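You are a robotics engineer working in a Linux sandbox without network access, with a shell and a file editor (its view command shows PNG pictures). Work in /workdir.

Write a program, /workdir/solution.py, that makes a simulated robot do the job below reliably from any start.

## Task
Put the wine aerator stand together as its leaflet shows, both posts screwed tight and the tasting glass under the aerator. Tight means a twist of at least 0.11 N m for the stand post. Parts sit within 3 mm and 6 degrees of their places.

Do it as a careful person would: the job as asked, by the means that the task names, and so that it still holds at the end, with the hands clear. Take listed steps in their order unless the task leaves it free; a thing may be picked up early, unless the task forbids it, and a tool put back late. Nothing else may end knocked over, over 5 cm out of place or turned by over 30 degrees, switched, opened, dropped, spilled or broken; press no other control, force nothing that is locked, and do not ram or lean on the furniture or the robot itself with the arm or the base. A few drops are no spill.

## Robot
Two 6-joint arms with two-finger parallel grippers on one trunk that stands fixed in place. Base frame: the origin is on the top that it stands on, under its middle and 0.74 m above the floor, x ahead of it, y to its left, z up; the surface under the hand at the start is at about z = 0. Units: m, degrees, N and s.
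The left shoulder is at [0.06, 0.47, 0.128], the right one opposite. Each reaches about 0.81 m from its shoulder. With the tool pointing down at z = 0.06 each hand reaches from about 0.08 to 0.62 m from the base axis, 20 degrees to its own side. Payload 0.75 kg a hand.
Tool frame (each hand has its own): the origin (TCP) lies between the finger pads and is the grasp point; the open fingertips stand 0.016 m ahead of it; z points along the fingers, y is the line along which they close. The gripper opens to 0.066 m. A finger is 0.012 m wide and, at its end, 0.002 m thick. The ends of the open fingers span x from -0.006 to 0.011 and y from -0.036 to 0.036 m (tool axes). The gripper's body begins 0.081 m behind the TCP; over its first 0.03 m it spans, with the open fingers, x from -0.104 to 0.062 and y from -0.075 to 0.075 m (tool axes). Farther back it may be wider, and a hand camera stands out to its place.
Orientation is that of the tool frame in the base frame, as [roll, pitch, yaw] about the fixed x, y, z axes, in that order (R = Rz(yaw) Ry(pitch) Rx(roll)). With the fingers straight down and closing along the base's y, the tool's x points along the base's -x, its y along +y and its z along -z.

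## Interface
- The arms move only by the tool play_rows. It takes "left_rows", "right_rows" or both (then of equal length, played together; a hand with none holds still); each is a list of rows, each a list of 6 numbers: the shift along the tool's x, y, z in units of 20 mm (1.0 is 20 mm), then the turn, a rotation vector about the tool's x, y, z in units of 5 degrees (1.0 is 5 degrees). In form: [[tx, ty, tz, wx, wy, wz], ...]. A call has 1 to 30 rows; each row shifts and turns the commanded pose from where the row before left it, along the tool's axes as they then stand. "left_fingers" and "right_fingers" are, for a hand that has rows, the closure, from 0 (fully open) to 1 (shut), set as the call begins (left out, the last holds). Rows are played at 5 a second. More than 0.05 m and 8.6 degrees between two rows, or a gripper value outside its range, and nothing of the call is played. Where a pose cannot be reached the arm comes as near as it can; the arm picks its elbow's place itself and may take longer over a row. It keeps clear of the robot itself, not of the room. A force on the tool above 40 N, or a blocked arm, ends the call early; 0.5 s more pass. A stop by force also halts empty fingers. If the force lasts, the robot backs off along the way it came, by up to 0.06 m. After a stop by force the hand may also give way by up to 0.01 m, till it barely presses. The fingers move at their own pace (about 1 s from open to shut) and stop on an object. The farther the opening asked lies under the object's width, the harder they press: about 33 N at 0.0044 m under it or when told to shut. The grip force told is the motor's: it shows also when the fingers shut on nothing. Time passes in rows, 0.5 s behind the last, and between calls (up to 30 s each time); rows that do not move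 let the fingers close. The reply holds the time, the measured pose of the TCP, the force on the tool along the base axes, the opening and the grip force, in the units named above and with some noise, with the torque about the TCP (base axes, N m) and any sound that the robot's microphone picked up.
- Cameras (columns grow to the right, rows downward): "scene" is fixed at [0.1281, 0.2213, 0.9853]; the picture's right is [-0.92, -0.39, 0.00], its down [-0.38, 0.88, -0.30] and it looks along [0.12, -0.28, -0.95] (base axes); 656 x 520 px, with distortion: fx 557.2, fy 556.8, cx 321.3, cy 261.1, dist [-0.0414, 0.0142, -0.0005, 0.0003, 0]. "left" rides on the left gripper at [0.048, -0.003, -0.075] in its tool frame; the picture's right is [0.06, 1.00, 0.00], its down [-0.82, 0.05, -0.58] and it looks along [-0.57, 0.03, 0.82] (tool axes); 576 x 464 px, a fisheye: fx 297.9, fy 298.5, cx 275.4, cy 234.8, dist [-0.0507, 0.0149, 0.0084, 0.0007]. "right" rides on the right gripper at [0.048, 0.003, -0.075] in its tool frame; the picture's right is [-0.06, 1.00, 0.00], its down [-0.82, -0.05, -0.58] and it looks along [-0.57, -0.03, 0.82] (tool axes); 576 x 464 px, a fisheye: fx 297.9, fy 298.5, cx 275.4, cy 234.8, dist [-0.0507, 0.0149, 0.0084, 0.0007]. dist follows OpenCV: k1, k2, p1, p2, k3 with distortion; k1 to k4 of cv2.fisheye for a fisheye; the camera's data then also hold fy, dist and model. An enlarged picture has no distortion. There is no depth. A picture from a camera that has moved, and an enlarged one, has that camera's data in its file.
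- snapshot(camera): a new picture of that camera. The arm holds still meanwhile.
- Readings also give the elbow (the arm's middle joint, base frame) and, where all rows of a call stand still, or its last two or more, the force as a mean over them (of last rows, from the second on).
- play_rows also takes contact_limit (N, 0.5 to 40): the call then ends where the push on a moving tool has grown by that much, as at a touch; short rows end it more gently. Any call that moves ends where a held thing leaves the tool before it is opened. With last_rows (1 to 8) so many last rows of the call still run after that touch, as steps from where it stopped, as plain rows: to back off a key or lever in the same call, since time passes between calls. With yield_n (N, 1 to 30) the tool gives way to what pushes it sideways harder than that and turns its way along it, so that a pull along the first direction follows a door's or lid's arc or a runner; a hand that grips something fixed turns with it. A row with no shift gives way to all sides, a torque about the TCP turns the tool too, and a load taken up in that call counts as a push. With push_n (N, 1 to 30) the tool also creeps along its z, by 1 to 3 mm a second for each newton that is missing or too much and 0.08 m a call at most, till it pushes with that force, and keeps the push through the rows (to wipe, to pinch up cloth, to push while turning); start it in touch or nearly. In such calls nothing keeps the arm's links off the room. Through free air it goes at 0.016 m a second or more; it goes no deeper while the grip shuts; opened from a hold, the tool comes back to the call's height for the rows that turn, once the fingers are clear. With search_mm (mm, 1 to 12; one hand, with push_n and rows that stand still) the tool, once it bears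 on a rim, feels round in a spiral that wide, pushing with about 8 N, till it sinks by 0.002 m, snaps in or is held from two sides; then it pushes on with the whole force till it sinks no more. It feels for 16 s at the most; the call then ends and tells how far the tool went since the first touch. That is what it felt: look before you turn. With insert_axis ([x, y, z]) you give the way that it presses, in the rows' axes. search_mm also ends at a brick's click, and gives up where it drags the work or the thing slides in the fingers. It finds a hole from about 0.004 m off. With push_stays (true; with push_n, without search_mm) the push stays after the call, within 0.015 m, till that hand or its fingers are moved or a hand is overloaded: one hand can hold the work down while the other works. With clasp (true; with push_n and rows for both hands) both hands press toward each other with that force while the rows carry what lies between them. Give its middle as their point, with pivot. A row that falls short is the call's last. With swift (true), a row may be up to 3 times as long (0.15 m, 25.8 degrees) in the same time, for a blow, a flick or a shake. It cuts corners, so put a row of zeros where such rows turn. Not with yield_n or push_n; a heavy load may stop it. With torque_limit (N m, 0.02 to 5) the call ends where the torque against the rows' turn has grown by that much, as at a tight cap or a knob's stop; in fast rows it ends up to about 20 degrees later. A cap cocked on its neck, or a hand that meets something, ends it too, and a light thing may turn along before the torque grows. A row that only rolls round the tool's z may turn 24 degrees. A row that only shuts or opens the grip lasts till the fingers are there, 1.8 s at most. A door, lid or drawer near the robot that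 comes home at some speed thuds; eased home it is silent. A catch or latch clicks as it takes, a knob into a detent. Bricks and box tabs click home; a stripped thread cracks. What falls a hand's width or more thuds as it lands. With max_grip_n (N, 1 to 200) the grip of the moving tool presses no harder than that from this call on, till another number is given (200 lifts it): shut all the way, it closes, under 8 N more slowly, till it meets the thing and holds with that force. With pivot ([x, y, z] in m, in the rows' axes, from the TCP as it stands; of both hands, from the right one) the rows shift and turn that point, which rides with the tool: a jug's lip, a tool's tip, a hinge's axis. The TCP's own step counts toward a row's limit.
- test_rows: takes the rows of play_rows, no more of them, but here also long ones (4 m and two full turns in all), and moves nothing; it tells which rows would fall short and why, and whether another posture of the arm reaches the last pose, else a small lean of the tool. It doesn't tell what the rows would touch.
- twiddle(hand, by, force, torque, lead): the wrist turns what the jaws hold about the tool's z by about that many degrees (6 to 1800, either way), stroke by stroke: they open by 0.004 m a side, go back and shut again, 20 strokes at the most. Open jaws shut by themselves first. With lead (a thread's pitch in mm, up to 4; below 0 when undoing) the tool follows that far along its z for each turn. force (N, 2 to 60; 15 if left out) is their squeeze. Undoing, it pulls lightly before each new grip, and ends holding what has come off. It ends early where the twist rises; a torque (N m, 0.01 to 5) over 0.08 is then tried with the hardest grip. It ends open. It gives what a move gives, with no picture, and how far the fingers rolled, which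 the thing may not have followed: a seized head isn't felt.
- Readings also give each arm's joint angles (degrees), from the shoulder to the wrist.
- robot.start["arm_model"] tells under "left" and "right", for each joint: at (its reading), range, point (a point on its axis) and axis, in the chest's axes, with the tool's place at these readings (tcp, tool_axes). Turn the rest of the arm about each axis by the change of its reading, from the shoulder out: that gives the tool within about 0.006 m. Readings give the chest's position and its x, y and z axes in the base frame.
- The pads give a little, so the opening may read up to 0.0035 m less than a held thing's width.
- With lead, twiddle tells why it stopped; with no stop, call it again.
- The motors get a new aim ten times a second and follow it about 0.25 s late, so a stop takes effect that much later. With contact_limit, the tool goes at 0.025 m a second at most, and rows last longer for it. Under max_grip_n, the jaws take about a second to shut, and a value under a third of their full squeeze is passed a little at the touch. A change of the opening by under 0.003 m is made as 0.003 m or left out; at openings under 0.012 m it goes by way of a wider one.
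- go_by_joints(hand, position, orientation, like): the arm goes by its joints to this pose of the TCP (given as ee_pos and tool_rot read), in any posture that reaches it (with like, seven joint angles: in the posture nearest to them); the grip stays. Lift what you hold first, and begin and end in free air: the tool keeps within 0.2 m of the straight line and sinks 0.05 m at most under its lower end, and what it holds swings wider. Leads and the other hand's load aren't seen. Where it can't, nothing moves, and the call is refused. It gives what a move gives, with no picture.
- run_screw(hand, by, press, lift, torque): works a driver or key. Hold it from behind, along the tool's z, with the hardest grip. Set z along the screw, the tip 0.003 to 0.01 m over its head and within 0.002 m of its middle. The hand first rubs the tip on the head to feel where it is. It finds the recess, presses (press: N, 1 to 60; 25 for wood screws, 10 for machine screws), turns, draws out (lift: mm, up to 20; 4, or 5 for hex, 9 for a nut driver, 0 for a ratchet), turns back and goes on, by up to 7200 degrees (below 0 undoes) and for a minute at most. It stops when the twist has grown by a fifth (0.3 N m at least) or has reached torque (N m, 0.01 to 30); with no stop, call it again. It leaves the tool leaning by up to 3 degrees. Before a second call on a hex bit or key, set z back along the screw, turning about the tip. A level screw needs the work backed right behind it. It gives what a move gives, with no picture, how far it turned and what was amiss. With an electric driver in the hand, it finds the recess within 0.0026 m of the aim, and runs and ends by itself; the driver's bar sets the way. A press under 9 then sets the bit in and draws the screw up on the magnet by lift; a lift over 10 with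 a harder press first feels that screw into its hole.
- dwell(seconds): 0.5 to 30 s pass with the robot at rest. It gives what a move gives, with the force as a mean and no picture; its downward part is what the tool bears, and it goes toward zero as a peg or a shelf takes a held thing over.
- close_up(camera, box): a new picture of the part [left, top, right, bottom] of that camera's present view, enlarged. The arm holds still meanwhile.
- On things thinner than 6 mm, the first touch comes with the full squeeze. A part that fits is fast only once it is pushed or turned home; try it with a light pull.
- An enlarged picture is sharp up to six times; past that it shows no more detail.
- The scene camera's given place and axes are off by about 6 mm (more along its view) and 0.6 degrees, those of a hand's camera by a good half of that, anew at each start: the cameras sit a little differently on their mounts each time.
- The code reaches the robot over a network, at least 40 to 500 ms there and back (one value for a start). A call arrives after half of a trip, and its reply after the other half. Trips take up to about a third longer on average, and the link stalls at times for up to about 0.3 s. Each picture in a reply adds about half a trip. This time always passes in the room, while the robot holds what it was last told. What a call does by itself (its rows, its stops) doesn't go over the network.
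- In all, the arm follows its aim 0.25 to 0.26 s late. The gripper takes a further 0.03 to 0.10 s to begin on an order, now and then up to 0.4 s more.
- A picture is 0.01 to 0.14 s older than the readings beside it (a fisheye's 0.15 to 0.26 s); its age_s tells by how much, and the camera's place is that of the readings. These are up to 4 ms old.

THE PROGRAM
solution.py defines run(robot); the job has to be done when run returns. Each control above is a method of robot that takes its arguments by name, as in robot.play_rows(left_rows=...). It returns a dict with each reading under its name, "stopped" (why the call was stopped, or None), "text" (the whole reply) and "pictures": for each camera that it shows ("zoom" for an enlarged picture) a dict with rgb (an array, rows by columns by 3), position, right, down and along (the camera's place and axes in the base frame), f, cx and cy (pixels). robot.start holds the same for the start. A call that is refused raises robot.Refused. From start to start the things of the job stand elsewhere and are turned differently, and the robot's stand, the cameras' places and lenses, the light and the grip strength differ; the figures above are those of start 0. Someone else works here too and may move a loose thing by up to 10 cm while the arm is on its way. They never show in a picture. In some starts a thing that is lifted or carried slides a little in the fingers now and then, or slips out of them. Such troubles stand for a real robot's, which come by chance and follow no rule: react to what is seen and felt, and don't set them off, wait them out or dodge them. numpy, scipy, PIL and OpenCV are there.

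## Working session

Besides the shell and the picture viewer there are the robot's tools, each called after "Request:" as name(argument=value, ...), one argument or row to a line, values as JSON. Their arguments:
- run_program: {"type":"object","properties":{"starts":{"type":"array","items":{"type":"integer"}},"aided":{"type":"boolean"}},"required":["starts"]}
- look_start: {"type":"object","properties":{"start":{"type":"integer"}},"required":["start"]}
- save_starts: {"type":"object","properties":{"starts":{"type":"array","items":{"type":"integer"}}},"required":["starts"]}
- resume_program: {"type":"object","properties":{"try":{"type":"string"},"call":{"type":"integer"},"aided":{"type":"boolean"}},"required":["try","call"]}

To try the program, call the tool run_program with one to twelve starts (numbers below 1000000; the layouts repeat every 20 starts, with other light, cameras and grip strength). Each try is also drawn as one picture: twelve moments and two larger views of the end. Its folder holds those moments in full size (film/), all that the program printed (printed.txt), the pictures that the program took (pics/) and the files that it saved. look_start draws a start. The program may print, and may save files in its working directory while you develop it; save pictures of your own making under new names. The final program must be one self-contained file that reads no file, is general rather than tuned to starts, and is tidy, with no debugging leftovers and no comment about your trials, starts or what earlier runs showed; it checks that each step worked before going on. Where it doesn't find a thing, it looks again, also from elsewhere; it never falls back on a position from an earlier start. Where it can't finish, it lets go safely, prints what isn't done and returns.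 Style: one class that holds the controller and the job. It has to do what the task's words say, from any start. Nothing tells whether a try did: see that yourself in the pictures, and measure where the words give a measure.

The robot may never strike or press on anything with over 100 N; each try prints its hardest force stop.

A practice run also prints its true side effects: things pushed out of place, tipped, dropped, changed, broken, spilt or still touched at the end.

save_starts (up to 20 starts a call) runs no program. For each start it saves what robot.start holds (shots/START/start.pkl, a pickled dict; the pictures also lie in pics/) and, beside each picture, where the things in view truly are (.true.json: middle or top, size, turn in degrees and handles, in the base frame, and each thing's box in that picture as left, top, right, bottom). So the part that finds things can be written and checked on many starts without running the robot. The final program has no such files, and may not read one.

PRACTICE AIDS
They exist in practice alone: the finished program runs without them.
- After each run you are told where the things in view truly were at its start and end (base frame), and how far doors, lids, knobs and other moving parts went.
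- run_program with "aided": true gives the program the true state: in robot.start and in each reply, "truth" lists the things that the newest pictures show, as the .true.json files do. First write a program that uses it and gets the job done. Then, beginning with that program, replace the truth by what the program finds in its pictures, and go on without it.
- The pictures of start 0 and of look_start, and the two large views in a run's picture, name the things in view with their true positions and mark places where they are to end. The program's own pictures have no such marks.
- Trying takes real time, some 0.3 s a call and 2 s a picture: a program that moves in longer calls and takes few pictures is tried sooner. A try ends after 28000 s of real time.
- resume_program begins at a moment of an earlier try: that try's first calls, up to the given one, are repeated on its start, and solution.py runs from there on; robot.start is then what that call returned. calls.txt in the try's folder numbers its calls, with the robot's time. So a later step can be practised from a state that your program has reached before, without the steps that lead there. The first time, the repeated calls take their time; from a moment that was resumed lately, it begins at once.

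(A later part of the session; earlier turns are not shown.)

```bash
cd /workdir; ls; ls dev src runs | head -150; wc -l src/*
```

```text
cache
dev
m.py
mont.py
pics
runs
shots
solution.py
src
start0
tab.py
v
dev:
_cat.py
all.py
at.py
base.py
build.py
cache.py
cal.py
dims.pkl
dims.py
dims2.py
dims3.py
dims4.py
drag.py
drops.py
e1.py
e2.py
e3.py
e4.py
e5.py
e6.py
e7.py
e8.py
ed.py
events.py
fine.py
fing.py
kin.py
lagdata.py
lib.py
loc.pkl
logged.py
main.py
mock.py
mock2.py
screws.py
show.py
t1.py
t10.py
t11.py
t12.py
t13.py
t14.py
t15.py
t16.py
t17.py
t18.py
t19.py
t2.py
t20.py
t21.py
t22.py
t23.py
t24.py
t25.py
t26.py
t3.py
t4.py
t5.py
t6.py
t7.py
t8.py
t9.py
tries.py
vis.py

runs:
002_start1
003_start6
004_start3
005_start13
005_start3
005_start7
006_start9
007_start9
008_start0
008_start1
008_start11
008_start16
008_start17
008_start8
009_start3
010_start3
011_start3
012_start0
012_start16
012_start6
012_start9
013_start3
014_start1
014_start11
014_start15
014_start17
014_start2
014_start8
015_start3
016_start3
017_start4
018_start3
019_start3
019_start4
019_start5
019_start6
020_start3
021_start0
021_start1
021_start11
021_start12
021_start16
021_start5
021_start8
021_start9
022_start10
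022_start13
022_start14
022_start15
022_start17
022_start18
022_start2
022_start4
022_start5
022_start6
022_start7
022_start9
023_start20
023_start21
023_start23
023_start24
023_start28
023_start29
023_start31
023_start32
023_start33
023_start35
023_start36
023_start39
024_start42
024_start43
024_start45
024_start46
024_start47
024_start50
024_start54
024_start57

src:
00_head.py
10_geometry.py
20_shapes.py
30_edges.py
   81 src/00_head.py
  112 src/10_geometry.py
  162 src/20_shapes.py
   99 src/30_edges.py
  271 src/40_arms.py
  169 src/50_finding.py
  135 src/55_grasps.py
  706 src/60_controller.py
    4 src/70_run.py
 1739 total
```

```bash
cd /workdir; cat src/00_head.py src/10_geometry.py src/20_shapes.py
```

```text
"""Puts the wine aerator stand together: posts, drip dish, glass, bridge, aerator, strainer."""

from types import SimpleNamespace

import cv2
import numpy as np
from numpy.lib.stride_tricks import sliding_window_view
from scipy.sparse.csgraph import dijkstra
from scipy.spatial.transform import Rotation

UPPER_ARM, FOREARM, HAND = np.array([0.0595, 0, 0.3]), 0.3, 0.1997
JOINT_RANGE = np.radians([[-150, -95, 33, -100, 15, -165], [150, 66, 165, 100, 120, 165]])
FRICTION = np.radians([0.15, 0.25, 0.25, 0.05, 0.1, 0.15])
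LOADED_FRICTION = np.radians([0, 0.55, 0.2, 0, 0, 0])
DEAD_BAND = np.radians([0.04, 0.15, 0.06, 0.15, 0.06, 0.15])
ERROR_SIZES = np.array([
    [0.004, 0.004, 0.002, 0.004, 0.004, 0.001],
    [0.015, 0.01, 0.01, 0.04, 0.04, 0.04],
    [1e-5, 0.012, 0.012, 0.01, 0.01, 1e-5],
    [0.003, 0.003, 0.003, 0.005, 0.005, 0.005],
    [0.0007, 0.0007, 0.0007, 0.003, 0.003, 0.003]])

FINGER_EDGES = np.array([[(13.9, 14.9, -12), (8.6, 2.1, 16)], [(8.6, 0, 16), (-1.3, 0, 16)],
                         [(-1.3, 0, 16), (-20.1, 5.3, -35)]])
FINGER_SECTIONS = np.array([(-74, -31, 25, 8, 27), (-58, -31, 25, 7, 27), (-38, -21, 21, 5, 27), (16, -2, 9, 0, 2)])
GRIPPER_BOXES = np.array([[(-20, -75, -99), (20, 75, -74)], [(-30, -24, -99), (31, 24, -91)],
                          [(-34, -18, -138), (20, 18, -99)], [(-34, -34, -170), (31, 34, -138)],
                          [(38, -10, -100), (62, 10, -73)], [(-68, -15, -138), (-34, 15, -108)],
                          [(-88, -24, -150), (-68, 24, -104)], [(-118, -24, -135), (-88, 24, -96)]])
LINK_RADIUS = 0.035
TRAVEL_ROOM = 0.018
FAR = 0.08
OPEN = 0.066
POST_Y = 0.0625

SURVEY = [((0.30, 0.15, 0.24), -10, 0), ((0.22, 0.04, 0.22), -100, 15), ((0.17, 0.16, 0.24), -85, 0),
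          ((0.36, 0.22, 0.24), -165, 0), ((0.18, 0.35, 0.25), -70, 0), ((0.24, 0.31, 0.26), 5, 5)]
PARKED = (0.27, 0.44, 0.29)

CELL = 0.005
WORK_AREA = np.moveaxis(np.mgrid[0.02:0.54:CELL, -0.52:0.52:CELL, 0:1][..., 0], 0, -1)
IMAGE_CIRCLE = 1.0
EDGE_NOISE = 1.5

ANY = (0, 0, 0)
LIGHTER = (1 / 3, 1 / 3, 1 / 3)
DARKER = (-1 / 3, -1 / 3, -1 / 3)
OFF_MAT = (2, -2, 0)
OFF_RED = (-0.7, 0.7, 0)
ONTO_MAT = (-1.5, 1.5, 0)
OFF_GLASS = (0, 0, -1)

# For each kind: the fit that leaves no doubt, and how it may rest (tilt in degrees, height over the ground).
RESTS = {
    "aerator": (0.38, [(0, 0), (68, 0), (180, 0), (90, 0)]),
    "bridge": (0.53, [(0, 0.01), (0, 0), (12, 0)]),
    "base": (0.4, [(0, 0)]),
    "block": (0.45, [(0, 0)]),
    "post": (0.46, [(0, 0), (90, 0)]),
    "strainer": (0.46, [(0, 0), (45, 0), (180, 0), (90, 0)]),
    "dish": (0.46, [(0, 0), (22, 0), (180, 0), (90, 0)]),
    "glass": (0.33, [(0, 0), (78, 0), (180, 0)]),
}
# For each part: its width between the fingers, the height of their pads on it, its way into its seat, its play there.
HOLDS = {"post": (0.0224, 0.097, 0.013, 0.0008), "dish": (0.058, 0.0135, 0.0065, 0.0008),
         "glass": (0.055, 0.038, 0.003, 0.0008), "bridge": (0.052, 0.007, 0.012, 0.0011),
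         "aerator": (0.054, 0.069, 0.03, 0.0015), "strainer": (0.056, 0.0215, 0.014, 0.0015)}
# How far off its seat (across, up, degrees) a seated part may be seen; a post rests high until it is screwed down.
LIMITS = {"post": (0.006, 0.0085, 6), "dish": (0.003, 0.002, 2.5), "glass": (0.002, 0.003, 3)}
# Other spots for the pads (along the part, up from the usual one), for a part that lies flat or upside down.
SPARE_SPOTS = {"bridge": [(0, 0.002), (-0.03, 0.002), (0.03, 0.002)], "dish": [(0, -0.009)], "strainer": [(0, -0.005)]}
# A part that is tilted by at least the first angle can be turned over by way of a rest at the second.
HALFWAY = {"aerator": (0, 68), "glass": (30, 78), "post": (30, 90), "dish": (120, 90), "strainer": (120, 90)}
# The leaflet's order: each part, what it sits on, and how high above that one's foot.
SEATS = {"first post": ("base", 0.016), "second post": ("base", 0.016), "dish": ("base", 0.011), "glass": ("base", 0.0145),
         "bridge": ("base", 0.151), "aerator": ("bridge", -0.038), "strainer": ("aerator", 0.071)}
PITCH = 0.00125
SCREW_HEIGHT = 0.112
TIGHT = 0.16
PAD = np.array([0.003, 0, 0.01])
NAMES = ("aerator", "bridge", "base", "block", "first post", "second post", "strainer", "dish", "glass")

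# ---------------------------------------------------------------- rigid frames

def frame(position=(0, 0, 0), rotvec=(0, 0, 0)):
    pose = np.eye(4)
    pose[:3, :3] = cv2.Rodrigues(np.array(rotvec, float))[0]
    pose[:3, 3] = position
    return pose


def inverse(pose):
    out = np.eye(4)
    out[:3, :3] = pose[:3, :3].T
    out[:3, 3] = -pose[:3, :3].T @ pose[:3, 3]
    return out


def apply(pose, points):
    return np.asarray(points, float) @ pose[:3, :3].T + pose[:3, 3]


def unit(vectors):
    return vectors / (np.linalg.norm(vectors, axis=-1, keepdims=True) + 1e-12)


def rotation_vector(matrix):
    return Rotation.from_matrix(matrix).as_rotvec()


def difference(goal, pose):
    """Shift and turn, along the outer axes, that take pose to goal."""
    return np.r_[goal[:3, 3] - pose[:3, 3], rotation_vector(goal[:3, :3] @ pose[:3, :3].T)]


def displaced(pose, step, pivot=None):
    """The pose turned by step[3:] about a pivot (its own origin if none) and shifted by step[:3]."""
    pivot = pose[:3, 3] if pivot is None else pivot
    return frame(pivot + step[:3], step[3:]) @ frame(-pivot) @ pose


def raised(pose, height):
    return frame((0, 0, height)) @ pose


def spun(angle):
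    return frame(rotvec=(0, 0, angle))


def between(start, goal, count):
    step = difference(goal, start)
    return [displaced(start, step * (k + 1) / count) for k in range(count)]


def tool_pose(position, heading=0.0, lean=0.0):
    """Fingers down, then pointing out towards the heading by the lean (both in degrees)."""
    turn = spun(np.radians(heading)) @ frame(rotvec=(0, np.pi - np.radians(lean), 0))
    return frame(position) @ turn


def tilt_of(pose):
    return np.degrees(np.arccos(np.clip(pose[2, 2], -1, 1)))


def spread(across, up, tilt, turn):
    """Uncertainty of a pose (metres and degrees), one column for each way in which it may be off."""
    return np.diag([across, across, up, *np.radians([tilt, tilt, turn])])


# ---------------------------------------------------------------- cameras

def make_view(picture):
    pose = frame(picture["position"])
    axes = np.column_stack([picture[key] for key in ("right", "down", "along")])
    pose[:3, :3] = Rotation.from_matrix(axes).as_matrix()
    rgb = np.asarray(picture["rgb"], np.float32)
    view = SimpleNamespace(
        rgb=rgb, pose=pose, fisheye=picture.get("model") == "fisheye",
        focal=np.array([picture["f"], picture.get("fy", picture["f"])]),
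        centre=np.array([picture["cx"], picture["cy"]]),
        dist=np.array(picture.get("dist", np.zeros(5)), float),
        usable=np.zeros(rgb.shape[:2], np.float32))
    view.usable[3:-3, 3:-3] = 1
    if view.fisheye:
        rows, columns = np.indices(view.usable.shape)
        view.usable *= np.hypot(columns - view.centre[0], rows - view.centre[1]) < IMAGE_CIRCLE * view.focal[0]
    return view


def project(view, points):
    local = (points - view.pose[:3, 3]) @ view.pose[:3, :3]
    k = view.dist
    if view.fisheye:
        radius = np.hypot(local[..., 0], local[..., 1]) + 1e-12
        angle = np.arctan2(radius, local[..., 2])
        a2 = np.minimum(angle ** 2, 2.0)
        gain = angle * (1 + a2 * (k[0] + a2 * (k[1] + a2 * (k[2] + a2 * k[3])))) / radius
        return local[..., :2] * gain[..., None] * view.focal + view.centre
    x, y = np.moveaxis(local[..., :2] / np.maximum(local[..., 2:], 1e-3), -1, 0)
    r2 = np.minimum(x * x + y * y, 1.5)
    gain = 1 + r2 * (k[0] + r2 * (k[1] + r2 * k[4]))
    bent = [x * gain + 2 * k[2] * x * y + k[3] * (r2 + 2 * x * x),
            y * gain + 2 * k[3] * x * y + k[2] * (r2 + 2 * y * y)]
    return np.stack(bent, -1) * view.focal + view.centre


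def sample(image, pixels):
    """Values of an image at sub-pixel places; zero outside it."""
    flat = pixels.reshape(-1, 2).astype(np.float32)
    width = 64 + len(flat) // 10000
    grid = np.pad(flat, ((0, width - len(flat) % width), (0, 0))).reshape(-1, width, 2)
    values = cv2.remap(image, np.clip(grid, -1e4, 1e4), None, cv2.INTER_LINEAR)
    return values.reshape(-1, *image.shape[2:])[:len(flat)].reshape(pixels.shape[:-1] + image.shape[2:])

# ---------------------------------------------------------------- shapes (origin in the middle of the foot)

def outline_rows(points, along, outward, tone=ANY):
    """Outline points, each with its tangent, its outward direction and the colour change across it."""
    return np.stack(np.broadcast_arrays(points, along, outward, np.array(tone)), 1).astype(float)


def ring(radius, z, tone=ANY, y=0.0):
    count = int(np.clip(radius / 0.0004, 16, 64))
    angle = np.arange(count) * 2 * np.pi / count
    radial = np.column_stack([np.cos(angle), np.sin(angle), np.zeros(count)])
    return outline_rows(radial * radius + [0, y, z], radial[:, [1, 0, 2]] * [-1, 1, 0], radial, tone)


def segment(start, end, outward, tone=ANY, step=0.003):
    start, end = np.array(start, float), np.array(end, float)
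    count = max(2, int(np.linalg.norm(end - start) / step))
    points = start + np.outer((np.arange(count) + 0.5) / count, end - start)
    return outline_rows(points, unit(end - start), np.array(outward), tone)


def lathe(outside, inside, rings, tones=ANY, band=None):
    """A turned part from its (radius, height) profile in mm: up the outside, then down the inside."""
    polygon = np.array([(0, 0), *outside, *inside, (0, (inside or outside)[-1][1])])
    section = np.zeros(np.int32(polygon.max(0)[::-1] * 4 + 16), np.uint8)
    cv2.fillPoly(section, [np.round(polygon * 4 + 8).astype(np.int32)], 1)
    section[:, :9] = section[:, 9:10]
    space = np.ones((int(outside[-1][1] + 2000 * FAR), int(max(outside)[0] + 1000 * FAR)), np.uint8)
    cv2.fillPoly(space, [np.round(np.add([(0, 0), *outside, (0, outside[-1][1])], (0, 1000 * FAR))).astype(np.int32)], 0)
    nearness = np.maximum(FAR - cv2.distanceTransform(space, cv2.DIST_L2, cv2.DIST_MASK_PRECISE) / 1000, 0)
    profile = np.array(outside) / 1000
    radius, height = profile.max(0)
    circles = [ring(r / 1000, z / 1000, *tone) for r, z, *tone in rings]
    return SimpleNamespace(
        round=True, profile=profile, radius=radius, height=height, band=band, nearness=nearness,
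        reach=np.hypot(radius, height / 2), tones=np.broadcast_to(tones, (len(profile) - 1, 3)),
        section=cv2.erode(section, np.ones((5, 5), np.uint8)), rings=np.vstack([np.zeros((0, 4, 3)), *circles]))


def slab(width, length, height, holes=(), tones=(ANY, ANY, ANY), step=0.003):
    """A plate in mm with holes (y, radius, depth). Tones: top against the ground, top against side, foot."""
    half = np.array([width, length]) / 2000
    return SimpleNamespace(round=False, half=half, height=height / 1000, holes=np.reshape(holes, (-1, 3)) / 1000,
                           reach=np.hypot(np.hypot(*half), height / 2000), tones=tones, step=step)


def lathe_outline(shape, eye):
    rows = [shape.rings]
    distance, bearing = np.hypot(eye[0], eye[1]) + 1e-9, np.arctan2(eye[1], eye[0])
    for (r0, z0), (r1, z1), tone in zip(shape.profile, shape.profile[1:], shape.tones):
        cosine = (r0 + (r1 - r0) * (eye[2] - z0) / max(z1 - z0, 1e-9)) / distance
        if z1 - z0 > 0.0035 and abs(cosine) < 0.97:
            for angle in bearing + np.arccos(cosine) * np.array([-1, 1]):
                c, s = np.cos(angle), np.sin(angle)
                rows.append(segment((r0 * c, r0 * s, z0), (r1 * c, r1 * s, z1), (c, s, 0), tone, 0.002))
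    if shape.band:
        inner, outer, low, high = np.array(shape.band) / 1000
        for radius, z in (inner, high), (outer, low), (outer, high):
            edge = ring(radius, z)
            facing = np.sum(unit(eye - edge[:, 0]) * edge[:, 2], 1) * (1 if radius == outer else -1)
            rows.append(edge[(facing > 0.3) | ((eye[2] - z) * (1 if z == high else -1) > 0.08 * distance)])
    return np.vstack(rows)


def slab_outline(shape, eye):
    top, rows = np.array([0, 0, shape.height]), []
    for y, radius, depth in shape.holes:
        rim, floor = ring(radius, shape.height, ANY, y), ring(radius, shape.height - depth, shape.tones[1], y)
        wall = np.sum(unit(rim[:, 0] - eye) * rim[:, 2], 1) > 0.1
        rim[wall, 3] = -floor[wall, 3]
        rows += [rim, floor[wall]] if depth < 0.01 else [rim]
    for outward in np.array([[1, 0, 0], [0, 1, 0], [-1, 0, 0], [0, -1, 0]]):
        middle = outward * np.r_[shape.half, 0]
        wing = np.abs(outward[[1, 0, 2]]) * np.r_[shape.half, 0]
        edge = segment(middle - wing + top, middle + wing + top, outward, shape.tones[0], shape.step)
        side = unit(eye - edge[:, 0]) @ outward > 0.025
        crease, foot = edge[side], edge[side]
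        crease[:, 3], foot[:, 3] = shape.tones[1:]
        foot[:, 0] -= top
        rows += [edge[~side], crease, foot] if shape.height > 0.011 else [edge[~side], crease]
    return np.vstack(rows)


def is_solid(shape, points):
    if shape.round:
        cells = np.stack([np.hypot(points[..., 0], points[..., 1]), points[..., 2]], -1) * 4000 + 8
        return sample(shape.section, cells) > 0
    inside = np.all(np.abs(points[..., :2]) < shape.half - 0.0005, -1)
    inside &= np.abs(points[..., 2] - shape.height / 2) < shape.height / 2 - 0.0005
    for y, radius, depth in shape.holes:
        inside &= (np.hypot(points[..., 0], points[..., 1] - y) > radius) | (points[..., 2] < shape.height - depth)
    return inside


def moved_outline(pose, outline):
    out = outline.copy()
    out[:, :3] = outline[:, :3] @ pose[:3, :3].T
    out[:, 0] += pose[:3, 3]
    return out


def is_hidden(points, eye, bodies):
    """Which of the points the bodies, given as (shape, pose), hide from the eye."""
    hidden = np.zeros(len(points), bool)
    for shape, pose in bodies:
        if shape.round and shape.band:
            continue
        local, start = apply(inverse(pose), points), apply(inverse(pose), eye)
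        rays, middle = unit(start - local), np.array([0, 0, shape.height / 2])
        nearest = np.sum((middle - local) * rays, 1)
        miss = np.linalg.norm(local + rays * nearest[:, None] - middle, axis=1)
        near = (miss < shape.reach) & (nearest > -shape.reach)
        if near.any():
            first = np.maximum(nearest[near] - shape.reach, 0.001)
            last = np.minimum(nearest[near] + shape.reach, np.linalg.norm(start - local[near], axis=1))
            probes = local[near, None] + rays[near, None] * np.linspace(first, last, 48).T[..., None]
            hidden[near] |= is_solid(shape, probes).any(1)
    return hidden


def outliner(members, others=()):
    """For fit(): the visible outline of a rigid group of (shape, place in the group) among other bodies."""
    def outline_of(view, pose):
        eye = apply(inverse(pose), view.pose[:3, 3])
        rows = np.vstack([
            moved_outline(place, (lathe_outline if shape.round else slab_outline)(shape, apply(inverse(place), eye)))
            for shape, place in members])
        bodies = [*members, *((shape, inverse(pose) @ place) for shape, place in others)]
        return rows[~is_hidden(rows[:, 0], eye, bodies)]
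    return outline_of


SHAPES = {
    "table": slab(1500, 2000, 100),
    "trunk": lathe([(55, 0), (55, 25), (40, 30), (40, 600)], [], []),
    "arm stand": lathe([(110, 0), (110, 20), (75, 30), (75, 130)], [], []),
    "leaflet": slab(20, 900, 330),
    "unknown": slab(500, 900, 160),
    "board": slab(330, 770, 10, tones=(OFF_MAT,) * 3, step=0.01),
    "block": slab(48, 48, 52, [(0, 17, 52)]),
    "base": slab(110, 180, 16, [(0, 30.35, 5.5)], (ONTO_MAT, DARKER, LIGHTER)),
    "bridge": slab(52, 160, 12, [(0, 17.2, 12), (-62.5, 6.2, 12), (62.5, 6.2, 12)]),
    "stud": lathe([(4, 0), (4, 10.5), (3, 12)], [], [], DARKER),
    "post": lathe([(11, 0), (11, 85), (11.2, 85), (11.2, 125), (11, 125), (11, 135), (4.8, 135), (4.8, 144), (3.5, 147)],
                  [], [(11, 0), (11.2, 85), (11.2, 125), (11, 135), (3.5, 147)]),
    "dish": lathe([(29, 0), (29, 16)], [(26, 16), (26, 4)], [(28.8, 0.3), (29, 16), (26, 16)]),
    "glass": lathe([(17, 0), (21, 5), (24, 13), (25.3, 19), (27, 28), (27.6, 36), (27.2, 46), (25.6, 58), (23.5, 69), (23.5, 72)],
                   [], [], OFF_GLASS, (22, 24, 69, 72)),
    "aerator": lathe([(4.8, 0), (7, 16), (16, 34), (16, 50), (24, 50), (27, 53), (27, 85)], [(23, 85), (23, 60)],
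                     [(4.8, 0, OFF_RED), (27, 53.2), (27, 85), (23.1, 85, LIGHTER)], OFF_RED),
    "strainer": lathe([(19, 0), (21.5, 14), (28, 14), (28, 26)], [(24.4, 26), (16, 3)],
                      [(28, 14), (28, 26), (24.4, 26), (16, 3)]),
}
LEAFLET = frame((0.195, 0, 0), (0, np.radians(35), 0))


def make_thing(kind, pose):
    members = [(SHAPES[kind], np.eye(4))]
    if kind == "base":
        members += [(SHAPES["stud"], frame((0, y, SHAPES["base"].height))) for y in (-POST_Y, POST_Y)]
    return SimpleNamespace(kind=kind, shape=SHAPES[kind], members=members, pose=pose)
```

```bash
cd /workdir; cat src/30_edges.py src/40_arms.py
```

```text
# ---------------------------------------------------------------- fitting outlines to pictures

def trace(view, outline, pose, pivot):
    """Pixels, image normals and motion Jacobian of the outline points that the view can show."""
    points = apply(pose, outline[:, 0])
    pixels = project(view, points)
    shown = sample(view.usable, pixels) > 0.99
    outline, points, pixels = outline[shown], points[shown], pixels[shown]
    slope = np.stack([project(view, points + 1e-5 * axis) - pixels for axis in np.eye(3)], -1) / 1e-5
    along = unit(np.einsum("nij,nj->ni", slope, outline[:, 1] @ pose[:3, :3].T))
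    normals = along[:, ::-1] * [1, -1]
    push = np.einsum("ni,nij->nj", normals, slope)
    side = np.where(np.sum(push * (outline[:, 2] @ pose[:3, :3].T), 1) < 0, -1, 1)[:, None]
    normals, push = normals * side, push * side
    return outline, pixels, normals, np.hstack([push, np.cross(points - pivot, push)])


def find_edges(view, pixels, normals, tones, reach):
    """Offsets (pixels) and strengths (0 to 1) of the clearest edges along each normal.

    A tone is the colour change expected outwards across the edge; without one any change counts.
    """
    steps = np.arange(-reach - 1.5, reach + 1.51, 0.5)
    line = pixels[:, None] + normals[:, None] * steps[:, None]
    along = (normals[:, ::-1] * [1, -1])[:, None]
    profile = sum(sample(view.rgb, line + along * k) for k in (-1.5, -0.5, 0.5, 1.5)) / 4
    change = (profile[:, 4:] - profile[:, :-4] + 2 * (profile[:, 3:-1] - profile[:, 1:-3])) / 2
    level = (profile[:, 4:] + profile[:, :-4]) / 2 + 25
    toned = np.einsum("nmc,nc->nm", change / level, tones)
    size = np.linalg.norm(change, axis=2) / np.sqrt(3)
    contrast = np.where(tones.any(1)[:, None], toned, size / level.mean(2))
    before, here, after = size[:, :-2], size[:, 1:-1], size[:, 2:]
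    peak = (here > before) & (here >= after) & (sample(view.usable, line[:, 3:-3]) > 0.5)
    strength = np.clip((contrast[:, 1:-1] - 0.03) / (np.abs(contrast[:, 1:-1]) + 0.06), 0, 1) * peak
    offset = steps[3:-3] + 0.25 * (before - after) / np.minimum(before - 2 * here + after, -1e-6) * peak
    best = np.argsort(-strength, axis=1)[:, :3 + int(reach) // 2]
    return np.take_along_axis(offset, best, 1), np.take_along_axis(strength, best, 1)


def best_sample(offsets, strengths, jacobian, rng):
    """Annealed random search for the step (in standard deviations) that lays most points on edges."""
    reach = np.abs(offsets).max() + 4
    grid = np.arange(-reach, reach, 0.25)
    index = np.arange(len(offsets))
    scale = np.sqrt(np.mean(np.sum(jacobian ** 2, 1)))
    seeds, width = np.zeros((1, jacobian.shape[1])), 1.25
    while True:
        blur = max(0.7, 0.35 * width * scale)
        table = np.max(strengths[..., None] * np.exp(-0.5 * ((grid - offsets[..., None]) / blur) ** 2), 1)
        steps = seeds[rng.integers(len(seeds), size=1200)] + width * rng.normal(size=(1200, seeds.shape[1]))
        steps[:len(seeds)] = seeds
        cells = np.clip((steps @ jacobian.T + reach) * 4 + 0.5, 0, len(grid) - 1).astype(int)
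        score = table[index, cells].mean(1) - 0.002 * np.sum(steps ** 2, 1)
        seeds = steps[np.argsort(-score)[:24]]
        if width * scale < 1.2:
            return seeds[0]
        width *= 0.55


def fit(views, outline_of, start, doubt, pivot=None):
    """Fit a pose to the edges in the views; outline_of(view, pose) gives the points to look for.

    Returns the pose, its information matrix, the share of the points that lie on edges and their number.
    """
    pivot = start[:3, 3] if pivot is None else pivot
    rng = np.random.default_rng(0)
    total = np.zeros(doubt.shape[1])
    result = SimpleNamespace(pose=start, information=np.zeros((6, 6)), score=0.0, count=0)
    for narrowing in (1.0, 0.25, 0.0, 0.0):
        found = []
        for view in views:
            outline = outline_of(view, result.pose)
            if len(outline):
                found.append((view, *trace(view, outline, result.pose, pivot + doubt[:3] @ total)))
        found = [item for item in found if len(item[1])]
        if sum(len(item[1]) for item in found) < 12:
            return SimpleNamespace(pose=start, information=np.zeros((6, 6)), score=0.0, count=0)
        motion = np.vstack([item[4] for item in found])
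        jacobian = motion @ doubt
        reach = np.clip(3 * narrowing * np.percentile(np.linalg.norm(jacobian, axis=1), 90), 3, 60)
        edges = [find_edges(view, pixels, normals, outline[:, 3], reach)
                 for view, outline, pixels, normals, _ in found]
        offsets, strengths = (np.vstack(column) for column in zip(*edges))
        step = np.zeros(len(total))
        if narrowing:
            step = narrowing * best_sample(offsets, strengths, narrowing * jacobian, rng)
        for width in (1.5, 1.0, 1.0, 0.7, 0.7, 0.7):
            gaps = offsets - (jacobian @ step)[:, None]
            weights = strengths * np.exp(-0.5 * (gaps / width) ** 2)
            pick = np.arange(len(gaps)), np.argmax(weights, 1)
            weight = weights[pick] / EDGE_NOISE ** 2
            normal = jacobian.T @ (jacobian * weight[:, None]) + np.eye(len(step))
            step += np.linalg.solve(normal, jacobian.T @ (weight * gaps[pick]) - total - step)
        total += step
        result = SimpleNamespace(
            pose=displaced(start, doubt @ total, pivot), information=motion.T @ (motion * weight[:, None]),
            score=float(weights[pick].mean()), count=len(gaps))
    return result


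# ---------------------------------------------------------------- arms (joint angles in radians)

def forward(shoulder, joints):
    """Tool poses, elbows and wrists for joint angles."""
    upper = Rotation.from_euler("ZY", joints[..., :2])
    fore = Rotation.from_euler("ZY", np.stack([joints[..., 0], joints[..., 1] + joints[..., 2]], -1))
    elbow = shoulder + upper.apply(UPPER_ARM)
    wrist = elbow + fore.apply((0, 0, FOREARM))
    pose = np.zeros(joints.shape[:-1] + (4, 4))
    pose[..., :3, :3] = (fore * Rotation.from_euler("ZYZ", joints[..., 3:])).as_matrix()
    pose[..., :3, 3] = wrist + HAND * pose[..., :3, 2]
    pose[..., 3, 3] = 1
    return pose, elbow, wrist


def backward(shoulder, pose):
    """Elbow-up joint angles for tool poses; the elbow comes out straight where they are too far."""
    x, y, z = np.moveaxis(pose[..., :3, 3] - HAND * pose[..., :3, 2] - shoulder, -1, 0)
    span, upper, crank = np.sqrt(x * x + y * y + z * z), np.linalg.norm(UPPER_ARM), np.arctan2(*UPPER_ARM[::2])
    inner = np.arccos(np.clip((upper ** 2 + span ** 2 - FOREARM ** 2) / (2 * upper * span), -1, 1))
    bend = np.arccos(np.clip((span ** 2 - upper ** 2 - FOREARM ** 2) / (2 * upper * FOREARM), -1, 1))
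    waist, pitch = np.arctan2(y, x), np.arctan2(np.hypot(x, y), z) - inner
    fore = Rotation.from_euler("ZY", np.stack([waist, pitch + bend], -1)).as_matrix()
    rest = np.swapaxes(fore, -1, -2) @ pose[..., :3, :3]
    return np.stack([waist, pitch - crank, bend + crank, np.arctan2(rest[..., 1, 2], rest[..., 0, 2]),
                     np.arccos(np.clip(rest[..., 2, 2], -1, 1)), np.arctan2(rest[..., 2, 1], -rest[..., 2, 0])], -1)


def in_range(joints, margin=0.0):
    """Whether postures keep off the joints' ends, and keep the gripper's outrigger off the forearm."""
    folded = (np.abs(joints[..., 5]) + margin > np.radians(120)) & (joints[..., 4] + margin > np.radians(98))
    return np.all((joints - margin > JOINT_RANGE[0]) & (joints + margin < JOINT_RANGE[1]), -1) & ~folded


def leverage(joints):
    """How hard gravity pulls on each joint; about 1 with its links level."""
    _, lift, elbow, twist, pitch, _ = np.moveaxis(joints, -1, 0)
    fore = lift + elbow
    hand = np.sin(fore) * np.cos(pitch) + np.cos(fore) * np.sin(pitch) * np.cos(twist)
    pull = np.zeros(joints.shape)
    pull[..., 1] = 0.6 * np.sin(lift + 0.2) + 0.35 * np.sin(fore) + 0.07 * hand
    pull[..., 2] = 0.85 * np.sin(fore) + 0.15 * hand
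    pull[..., 3] = -np.sin(fore) * np.sin(pitch) * np.sin(twist)
    pull[..., 4] = np.sin(fore) * np.cos(pitch) * np.cos(twist) + np.cos(fore) * np.sin(pitch)
    return pull


def friction_band(joints):
    """How far each joint's command has to lead before the joint follows."""
    return FRICTION + LOADED_FRICTION * np.abs(leverage(joints))


def read_pose(reply, side):
    pose = frame(reply[f"{side}_ee_pos"])
    pose[:3, :3] = Rotation.from_euler("xyz", reply[f"{side}_tool_rot"], degrees=True).as_matrix()
    return pose


def make_arm(side, start):
    """An arm's state. Its errors: place of its stand, joint offsets, sag, camera mount and local drift."""
    model = start["arm_model"][side]
    shoulder = np.add(start["chest position"], (*model["point"][0][:2], 0))
    pose = read_pose(start, side)
    return SimpleNamespace(
        side=side, shoulder=shoulder, joints=backward(shoulder, pose), slack=np.zeros(6),
        gap=start[f"{side}_finger_gap"], mount=inverse(pose) @ make_view(start["pictures"][side]).pose,
        errors=np.zeros(ERROR_SIZES.shape), covariance=np.diag(ERROR_SIZES.ravel() ** 2),
        seen_from=pose, held=None, grip=None, pressing=False)


def true_tool(arm, joints, errors=None):
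    """Where the tool really is at these joint readings."""
    stand, offsets, sag, _, drift = arm.errors if errors is None else errors
    pose = forward(arm.shoulder, joints + offsets + sag * leverage(joints))[0]
    return displaced(np.eye(4), stand, arm.shoulder) @ pose @ frame(drift[:3], drift[3:])


def true_mount(arm, errors=None):
    return displaced(arm.mount, (arm.errors if errors is None else errors)[3])


def true_camera(arm, joints, errors=None):
    return true_tool(arm, joints, errors) @ true_mount(arm, errors)


def joints_for(arm, poses):
    """The joint readings at which the tool really is at these poses."""
    stand, offsets, sag, _, drift = arm.errors
    joints = backward(arm.shoulder, inverse(displaced(np.eye(4), stand, arm.shoulder)) @ poses
                      @ inverse(frame(drift[:3], drift[3:])))
    return np.where(joints[..., 2:3] > JOINT_RANGE[0, 2] - 0.1,
                    joints - offsets - sag * leverage(joints - offsets), 0.0)


def sensitivity(arm, predict):
    """How the pose predict(errors) moves with each of the arm's errors."""
    pose = predict(arm.errors)
    nudges = 1e-6 * np.eye(arm.errors.size).reshape(-1, *arm.errors.shape)
    return np.column_stack([difference(predict(arm.errors + nudge), pose) for nudge in nudges]) / 1e-6


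def learn(arm, predict, measured, information):
    """Iterated Kalman update of the arm's errors from a measurement of the pose predict(errors)."""
    prior = arm.errors
    for _ in range(3):
        slope = sensitivity(arm, predict)
        covariance = np.linalg.inv(np.linalg.inv(arm.covariance) + slope.T @ information @ slope)
        surprise = difference(measured, predict(arm.errors)) + slope @ (arm.errors - prior).ravel()
        arm.errors = prior + (covariance @ slope.T @ information @ surprise).reshape(prior.shape)
    arm.covariance = (covariance + covariance.T) / 2


def forget_drift(arm, joints):
    """The local drift fades as the tool leaves the place where it was measured."""
    pose = forward(arm.shoulder, joints)[0]
    moved = np.linalg.norm(difference(pose, arm.seen_from) * [1, 1, 1, 0.2, 0.2, 0.2])
    keep = np.ones(arm.errors.shape)
    keep[4] = np.exp(-(moved + 0.01) / 0.15)
    arm.errors, arm.seen_from = arm.errors * keep, pose
    arm.covariance = arm.covariance * np.outer(keep, keep) + np.diag((ERROR_SIZES ** 2 * (1 - keep ** 2)).ravel())


def rows_along(poses):
    """Rows for play_rows that lead through the poses."""
    steps = [inverse(before) @ after for before, after in zip(poses, poses[1:])]
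    return [[*map(float, step[:3, 3] / 0.02), *map(float, np.degrees(rotation_vector(step[:3, :3])) / 5)]
            for step in steps]


# ---------------------------------------------------------------- the gripper's form

def on_fingers(points, gap):
    """Points of one finger (mm, y counted from its pad) on both fingers, in the tool frame."""
    points = np.asarray(points) / 1000 + (0, gap / 2, 0)
    return points, points * (1, -1, 1)


def finger_outline(gap):
    rows = []
    for side, corners in zip((1, -1), on_fingers(FINGER_EDGES, gap)):
        outwards = (1, 0, 0), (0, -side, 0), (0, -side, 0)
        rows += [segment(*ends, outward, LIGHTER, 0.0015)[1:-1] for ends, outward in zip(corners, outwards)]
    return np.vstack(rows)


def finger_points(gap):
    sections = [np.array([np.interp(z, FINGER_SECTIONS[:, 0], column) for column in FINGER_SECTIONS.T])
                for z in np.linspace(-74, 16, 13)]
    return on_fingers([(x, y, z) for z, back, front, inner, outer in sections
                       for x in (back, (back + front) / 2, front) for y in (inner, outer)], gap)


def mask_fingers(view, mount, gap):
    """Marks what the fingers cover in a hand camera's view as unusable."""
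    local = SimpleNamespace(**{**vars(view), "pose": mount})
    for side, (upper, tip, inner) in zip((1, -1), on_fingers(FINGER_EDGES, gap)):
        corners = [(0.035, side * 0.3, -0.04), upper[0] + (0.008, side * 0.02, 0), upper[0], upper[1], *tip, inner[1],
                   inner[1] + 0.8 * (inner[1] - inner[0]), (-0.3, side * gap, -0.2), (-0.1, side * 0.3, -0.15)]
        border = np.vstack([np.linspace(a, b, 12) for a, b in zip(corners, corners[1:] + corners[:1])])
        polygon = [np.round(project(local, border)).astype(np.int32)]
        cv2.fillPoly(view.usable, polygon, 0)
        cv2.polylines(view.usable, polygon, True, 0, 5)


def box_points(low, high, step=14):
    axes = [np.linspace(a, b, int((b - a) / step) + 2) for a, b in zip(low, high)]
    grid = np.stack(np.meshgrid(*axes), -1).reshape(-1, 3)
    return grid[np.any((grid == low) | (grid == high), 1)] / 1000


GRIPPER_BODY = np.vstack([box_points(low, high) for low, high in GRIPPER_BOXES])


# ---------------------------------------------------------------- room to move

def distance_to(shape, points):
    """Distance from points in a shape's frame to its hull."""
    if shape.round:
        cells = np.stack([np.hypot(points[..., 0], points[..., 1]), points[..., 2] + FAR], -1) * 1000
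        return FAR - sample(shape.nearness, cells)
    over = np.abs(points - (0, 0, shape.height / 2)) - (*shape.half, shape.height / 2)
    return np.linalg.norm(np.maximum(over, 0), axis=-1) + np.minimum(over.max(-1), 0)


def room(tools, points, bodies):
    """For each tool pose, the least distance between its points and the bodies, given as (shape, pose)."""
    least = np.full(len(tools), FAR)
    middle = (points.min(0) + points.max(0)) / 2
    size = np.linalg.norm(points - middle, axis=1).max()
    for shape, pose in bodies:
        local = inverse(pose) @ tools
        centres = local[:, :3, :3] @ middle + local[:, :3, 3]
        near = np.linalg.norm(centres - (0, 0, shape.height / 2), axis=1) < size + shape.reach + FAR / 2
        if near.any():
            placed = points @ np.swapaxes(local[near, :3, :3], 1, 2) + local[near, None, :3, 3]
            least[near] = np.minimum(least[near], distance_to(shape, placed).min(1))
    return least


def arm_room(arm, joints, bodies, gap, load=()):
    """For each posture, how far the forearm, the gripper and the points of its load stay from the bodies."""
    least = room(true_tool(arm, joints), np.vstack([GRIPPER_BODY, *finger_points(gap), *load]), bodies)
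    forearm = np.linspace(*forward(arm.shoulder, joints)[1:], 9)
    for shape, pose in bodies:
        least = np.minimum(least, distance_to(shape, apply(inverse(pose), forearm)).min(0) - LINK_RADIUS)
    return least


def waypoints(arm, ends, count):
    """Postures for a way between two to lead through: above them, back along their fingers, and strewn around."""
    rng, tools = np.random.default_rng(count), true_tool(arm, ends)
    near = [raised(tools @ frame((0, 0, -back)), up)
            for back in (0, 0.05, 0.1) for up in (0, 0.025, 0.05, 0.08, 0.12, 0.17) if back or up]
    strewn = ends[0] + rng.uniform(-0.3, 1.3, (count, 1)).clip(0, 1) * (ends[1] - ends[0])
    strewn += rng.uniform(0.2, 1, (count, 1)) * rng.normal((0, -0.3, 0, 0, 0, 0), (0.2, 0.2, 0.25, 0.1, 0.2, 0.2), (count, 6))
    lifted = [ends - (0, angle, 0, 0, 0, 0) for angle in (0.05, 0.1, 0.2, 0.35, 0.55)]
    return np.vstack([joints_for(arm, np.vstack(near)), *lifted, strewn])


def route(arm, goal, bodies, load):
    """The postures of a short way to the goal posture, or None. It keeps its distance, the more the farther from its ends."""
    def is_free(postures, growth):
        away = np.linalg.norm(true_tool(arm, postures)[:, None, :3, 3] - places, axis=2)
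        needed = np.minimum((tight + growth * away).min(1), TRAVEL_ROOM)
        return arm_room(arm, postures, bodies, arm.gap, load) > needed

    def is_open(a, b, growth):
        path = np.linspace(a, b, int(np.abs(b - a).max() / 0.02) + 3)[1:-1]
        return all(is_free(path[k::4], growth).all() for k in range(min(4, len(path))))

    ends = np.array([arm.joints, goal])
    places = true_tool(arm, ends)[:, :3, 3]
    tight = arm_room(arm, ends, bodies, arm.gap, load) - 0.002
    for growth, count in (0.12, 150), (0.02, 400):
        if is_open(*ends, growth):
            return ends[1:]
        nodes = waypoints(arm, ends, count)
        nodes = np.vstack([ends, nodes[in_range(nodes) & is_free(nodes, growth)]])
        lengths = np.linalg.norm((nodes[:, None] - nodes) * (0.5, 0.55, 0.45, 0.2, 0.25, 0.15), axis=2) + 0.04
        cleared = set()
        for _ in range(3 * count):
            total, before = dijkstra(lengths, indices=1, return_predecessors=True)
            if np.isinf(total[0]):
                break
            way = [0]
            while way[-1] != 1:
                way.append(before[way[-1]])
            for a, b in sorted(set(zip(way, way[1:])) - cleared, key=min):
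                if not is_open(nodes[a], nodes[b], growth):
                    lengths[a, b] = lengths[b, a] = np.inf
                    lengths[[a, b]] += 0.03
                    break
                cleared.add((a, b))
            else:
                return nodes[way[1:]]
    return None


def surface_points(shape):
    if not shape.round:
        return box_points(np.r_[-shape.half, 0] * 1000, np.r_[shape.half, shape.height] * 1000)
    heights = np.linspace(0, shape.height, int(shape.height / 0.01) + 2)
    return np.vstack([ring(np.interp(z, *shape.profile.T[::-1]), z)[::3, 0] for z in heights])


def step_sizes(poses):
    """Lengths of the steps between poses; a turn counts like the way of a point 0.3 m off its axis."""
    cosine = (np.sum(poses[1:, :3, :3] * poses[:-1, :3, :3], (1, 2)) - 1) / 2
    return np.maximum(np.linalg.norm(np.diff(poses[:, :3, 3], axis=0), axis=1), 0.3 * np.arccos(np.clip(cosine, -1, 1)))
```

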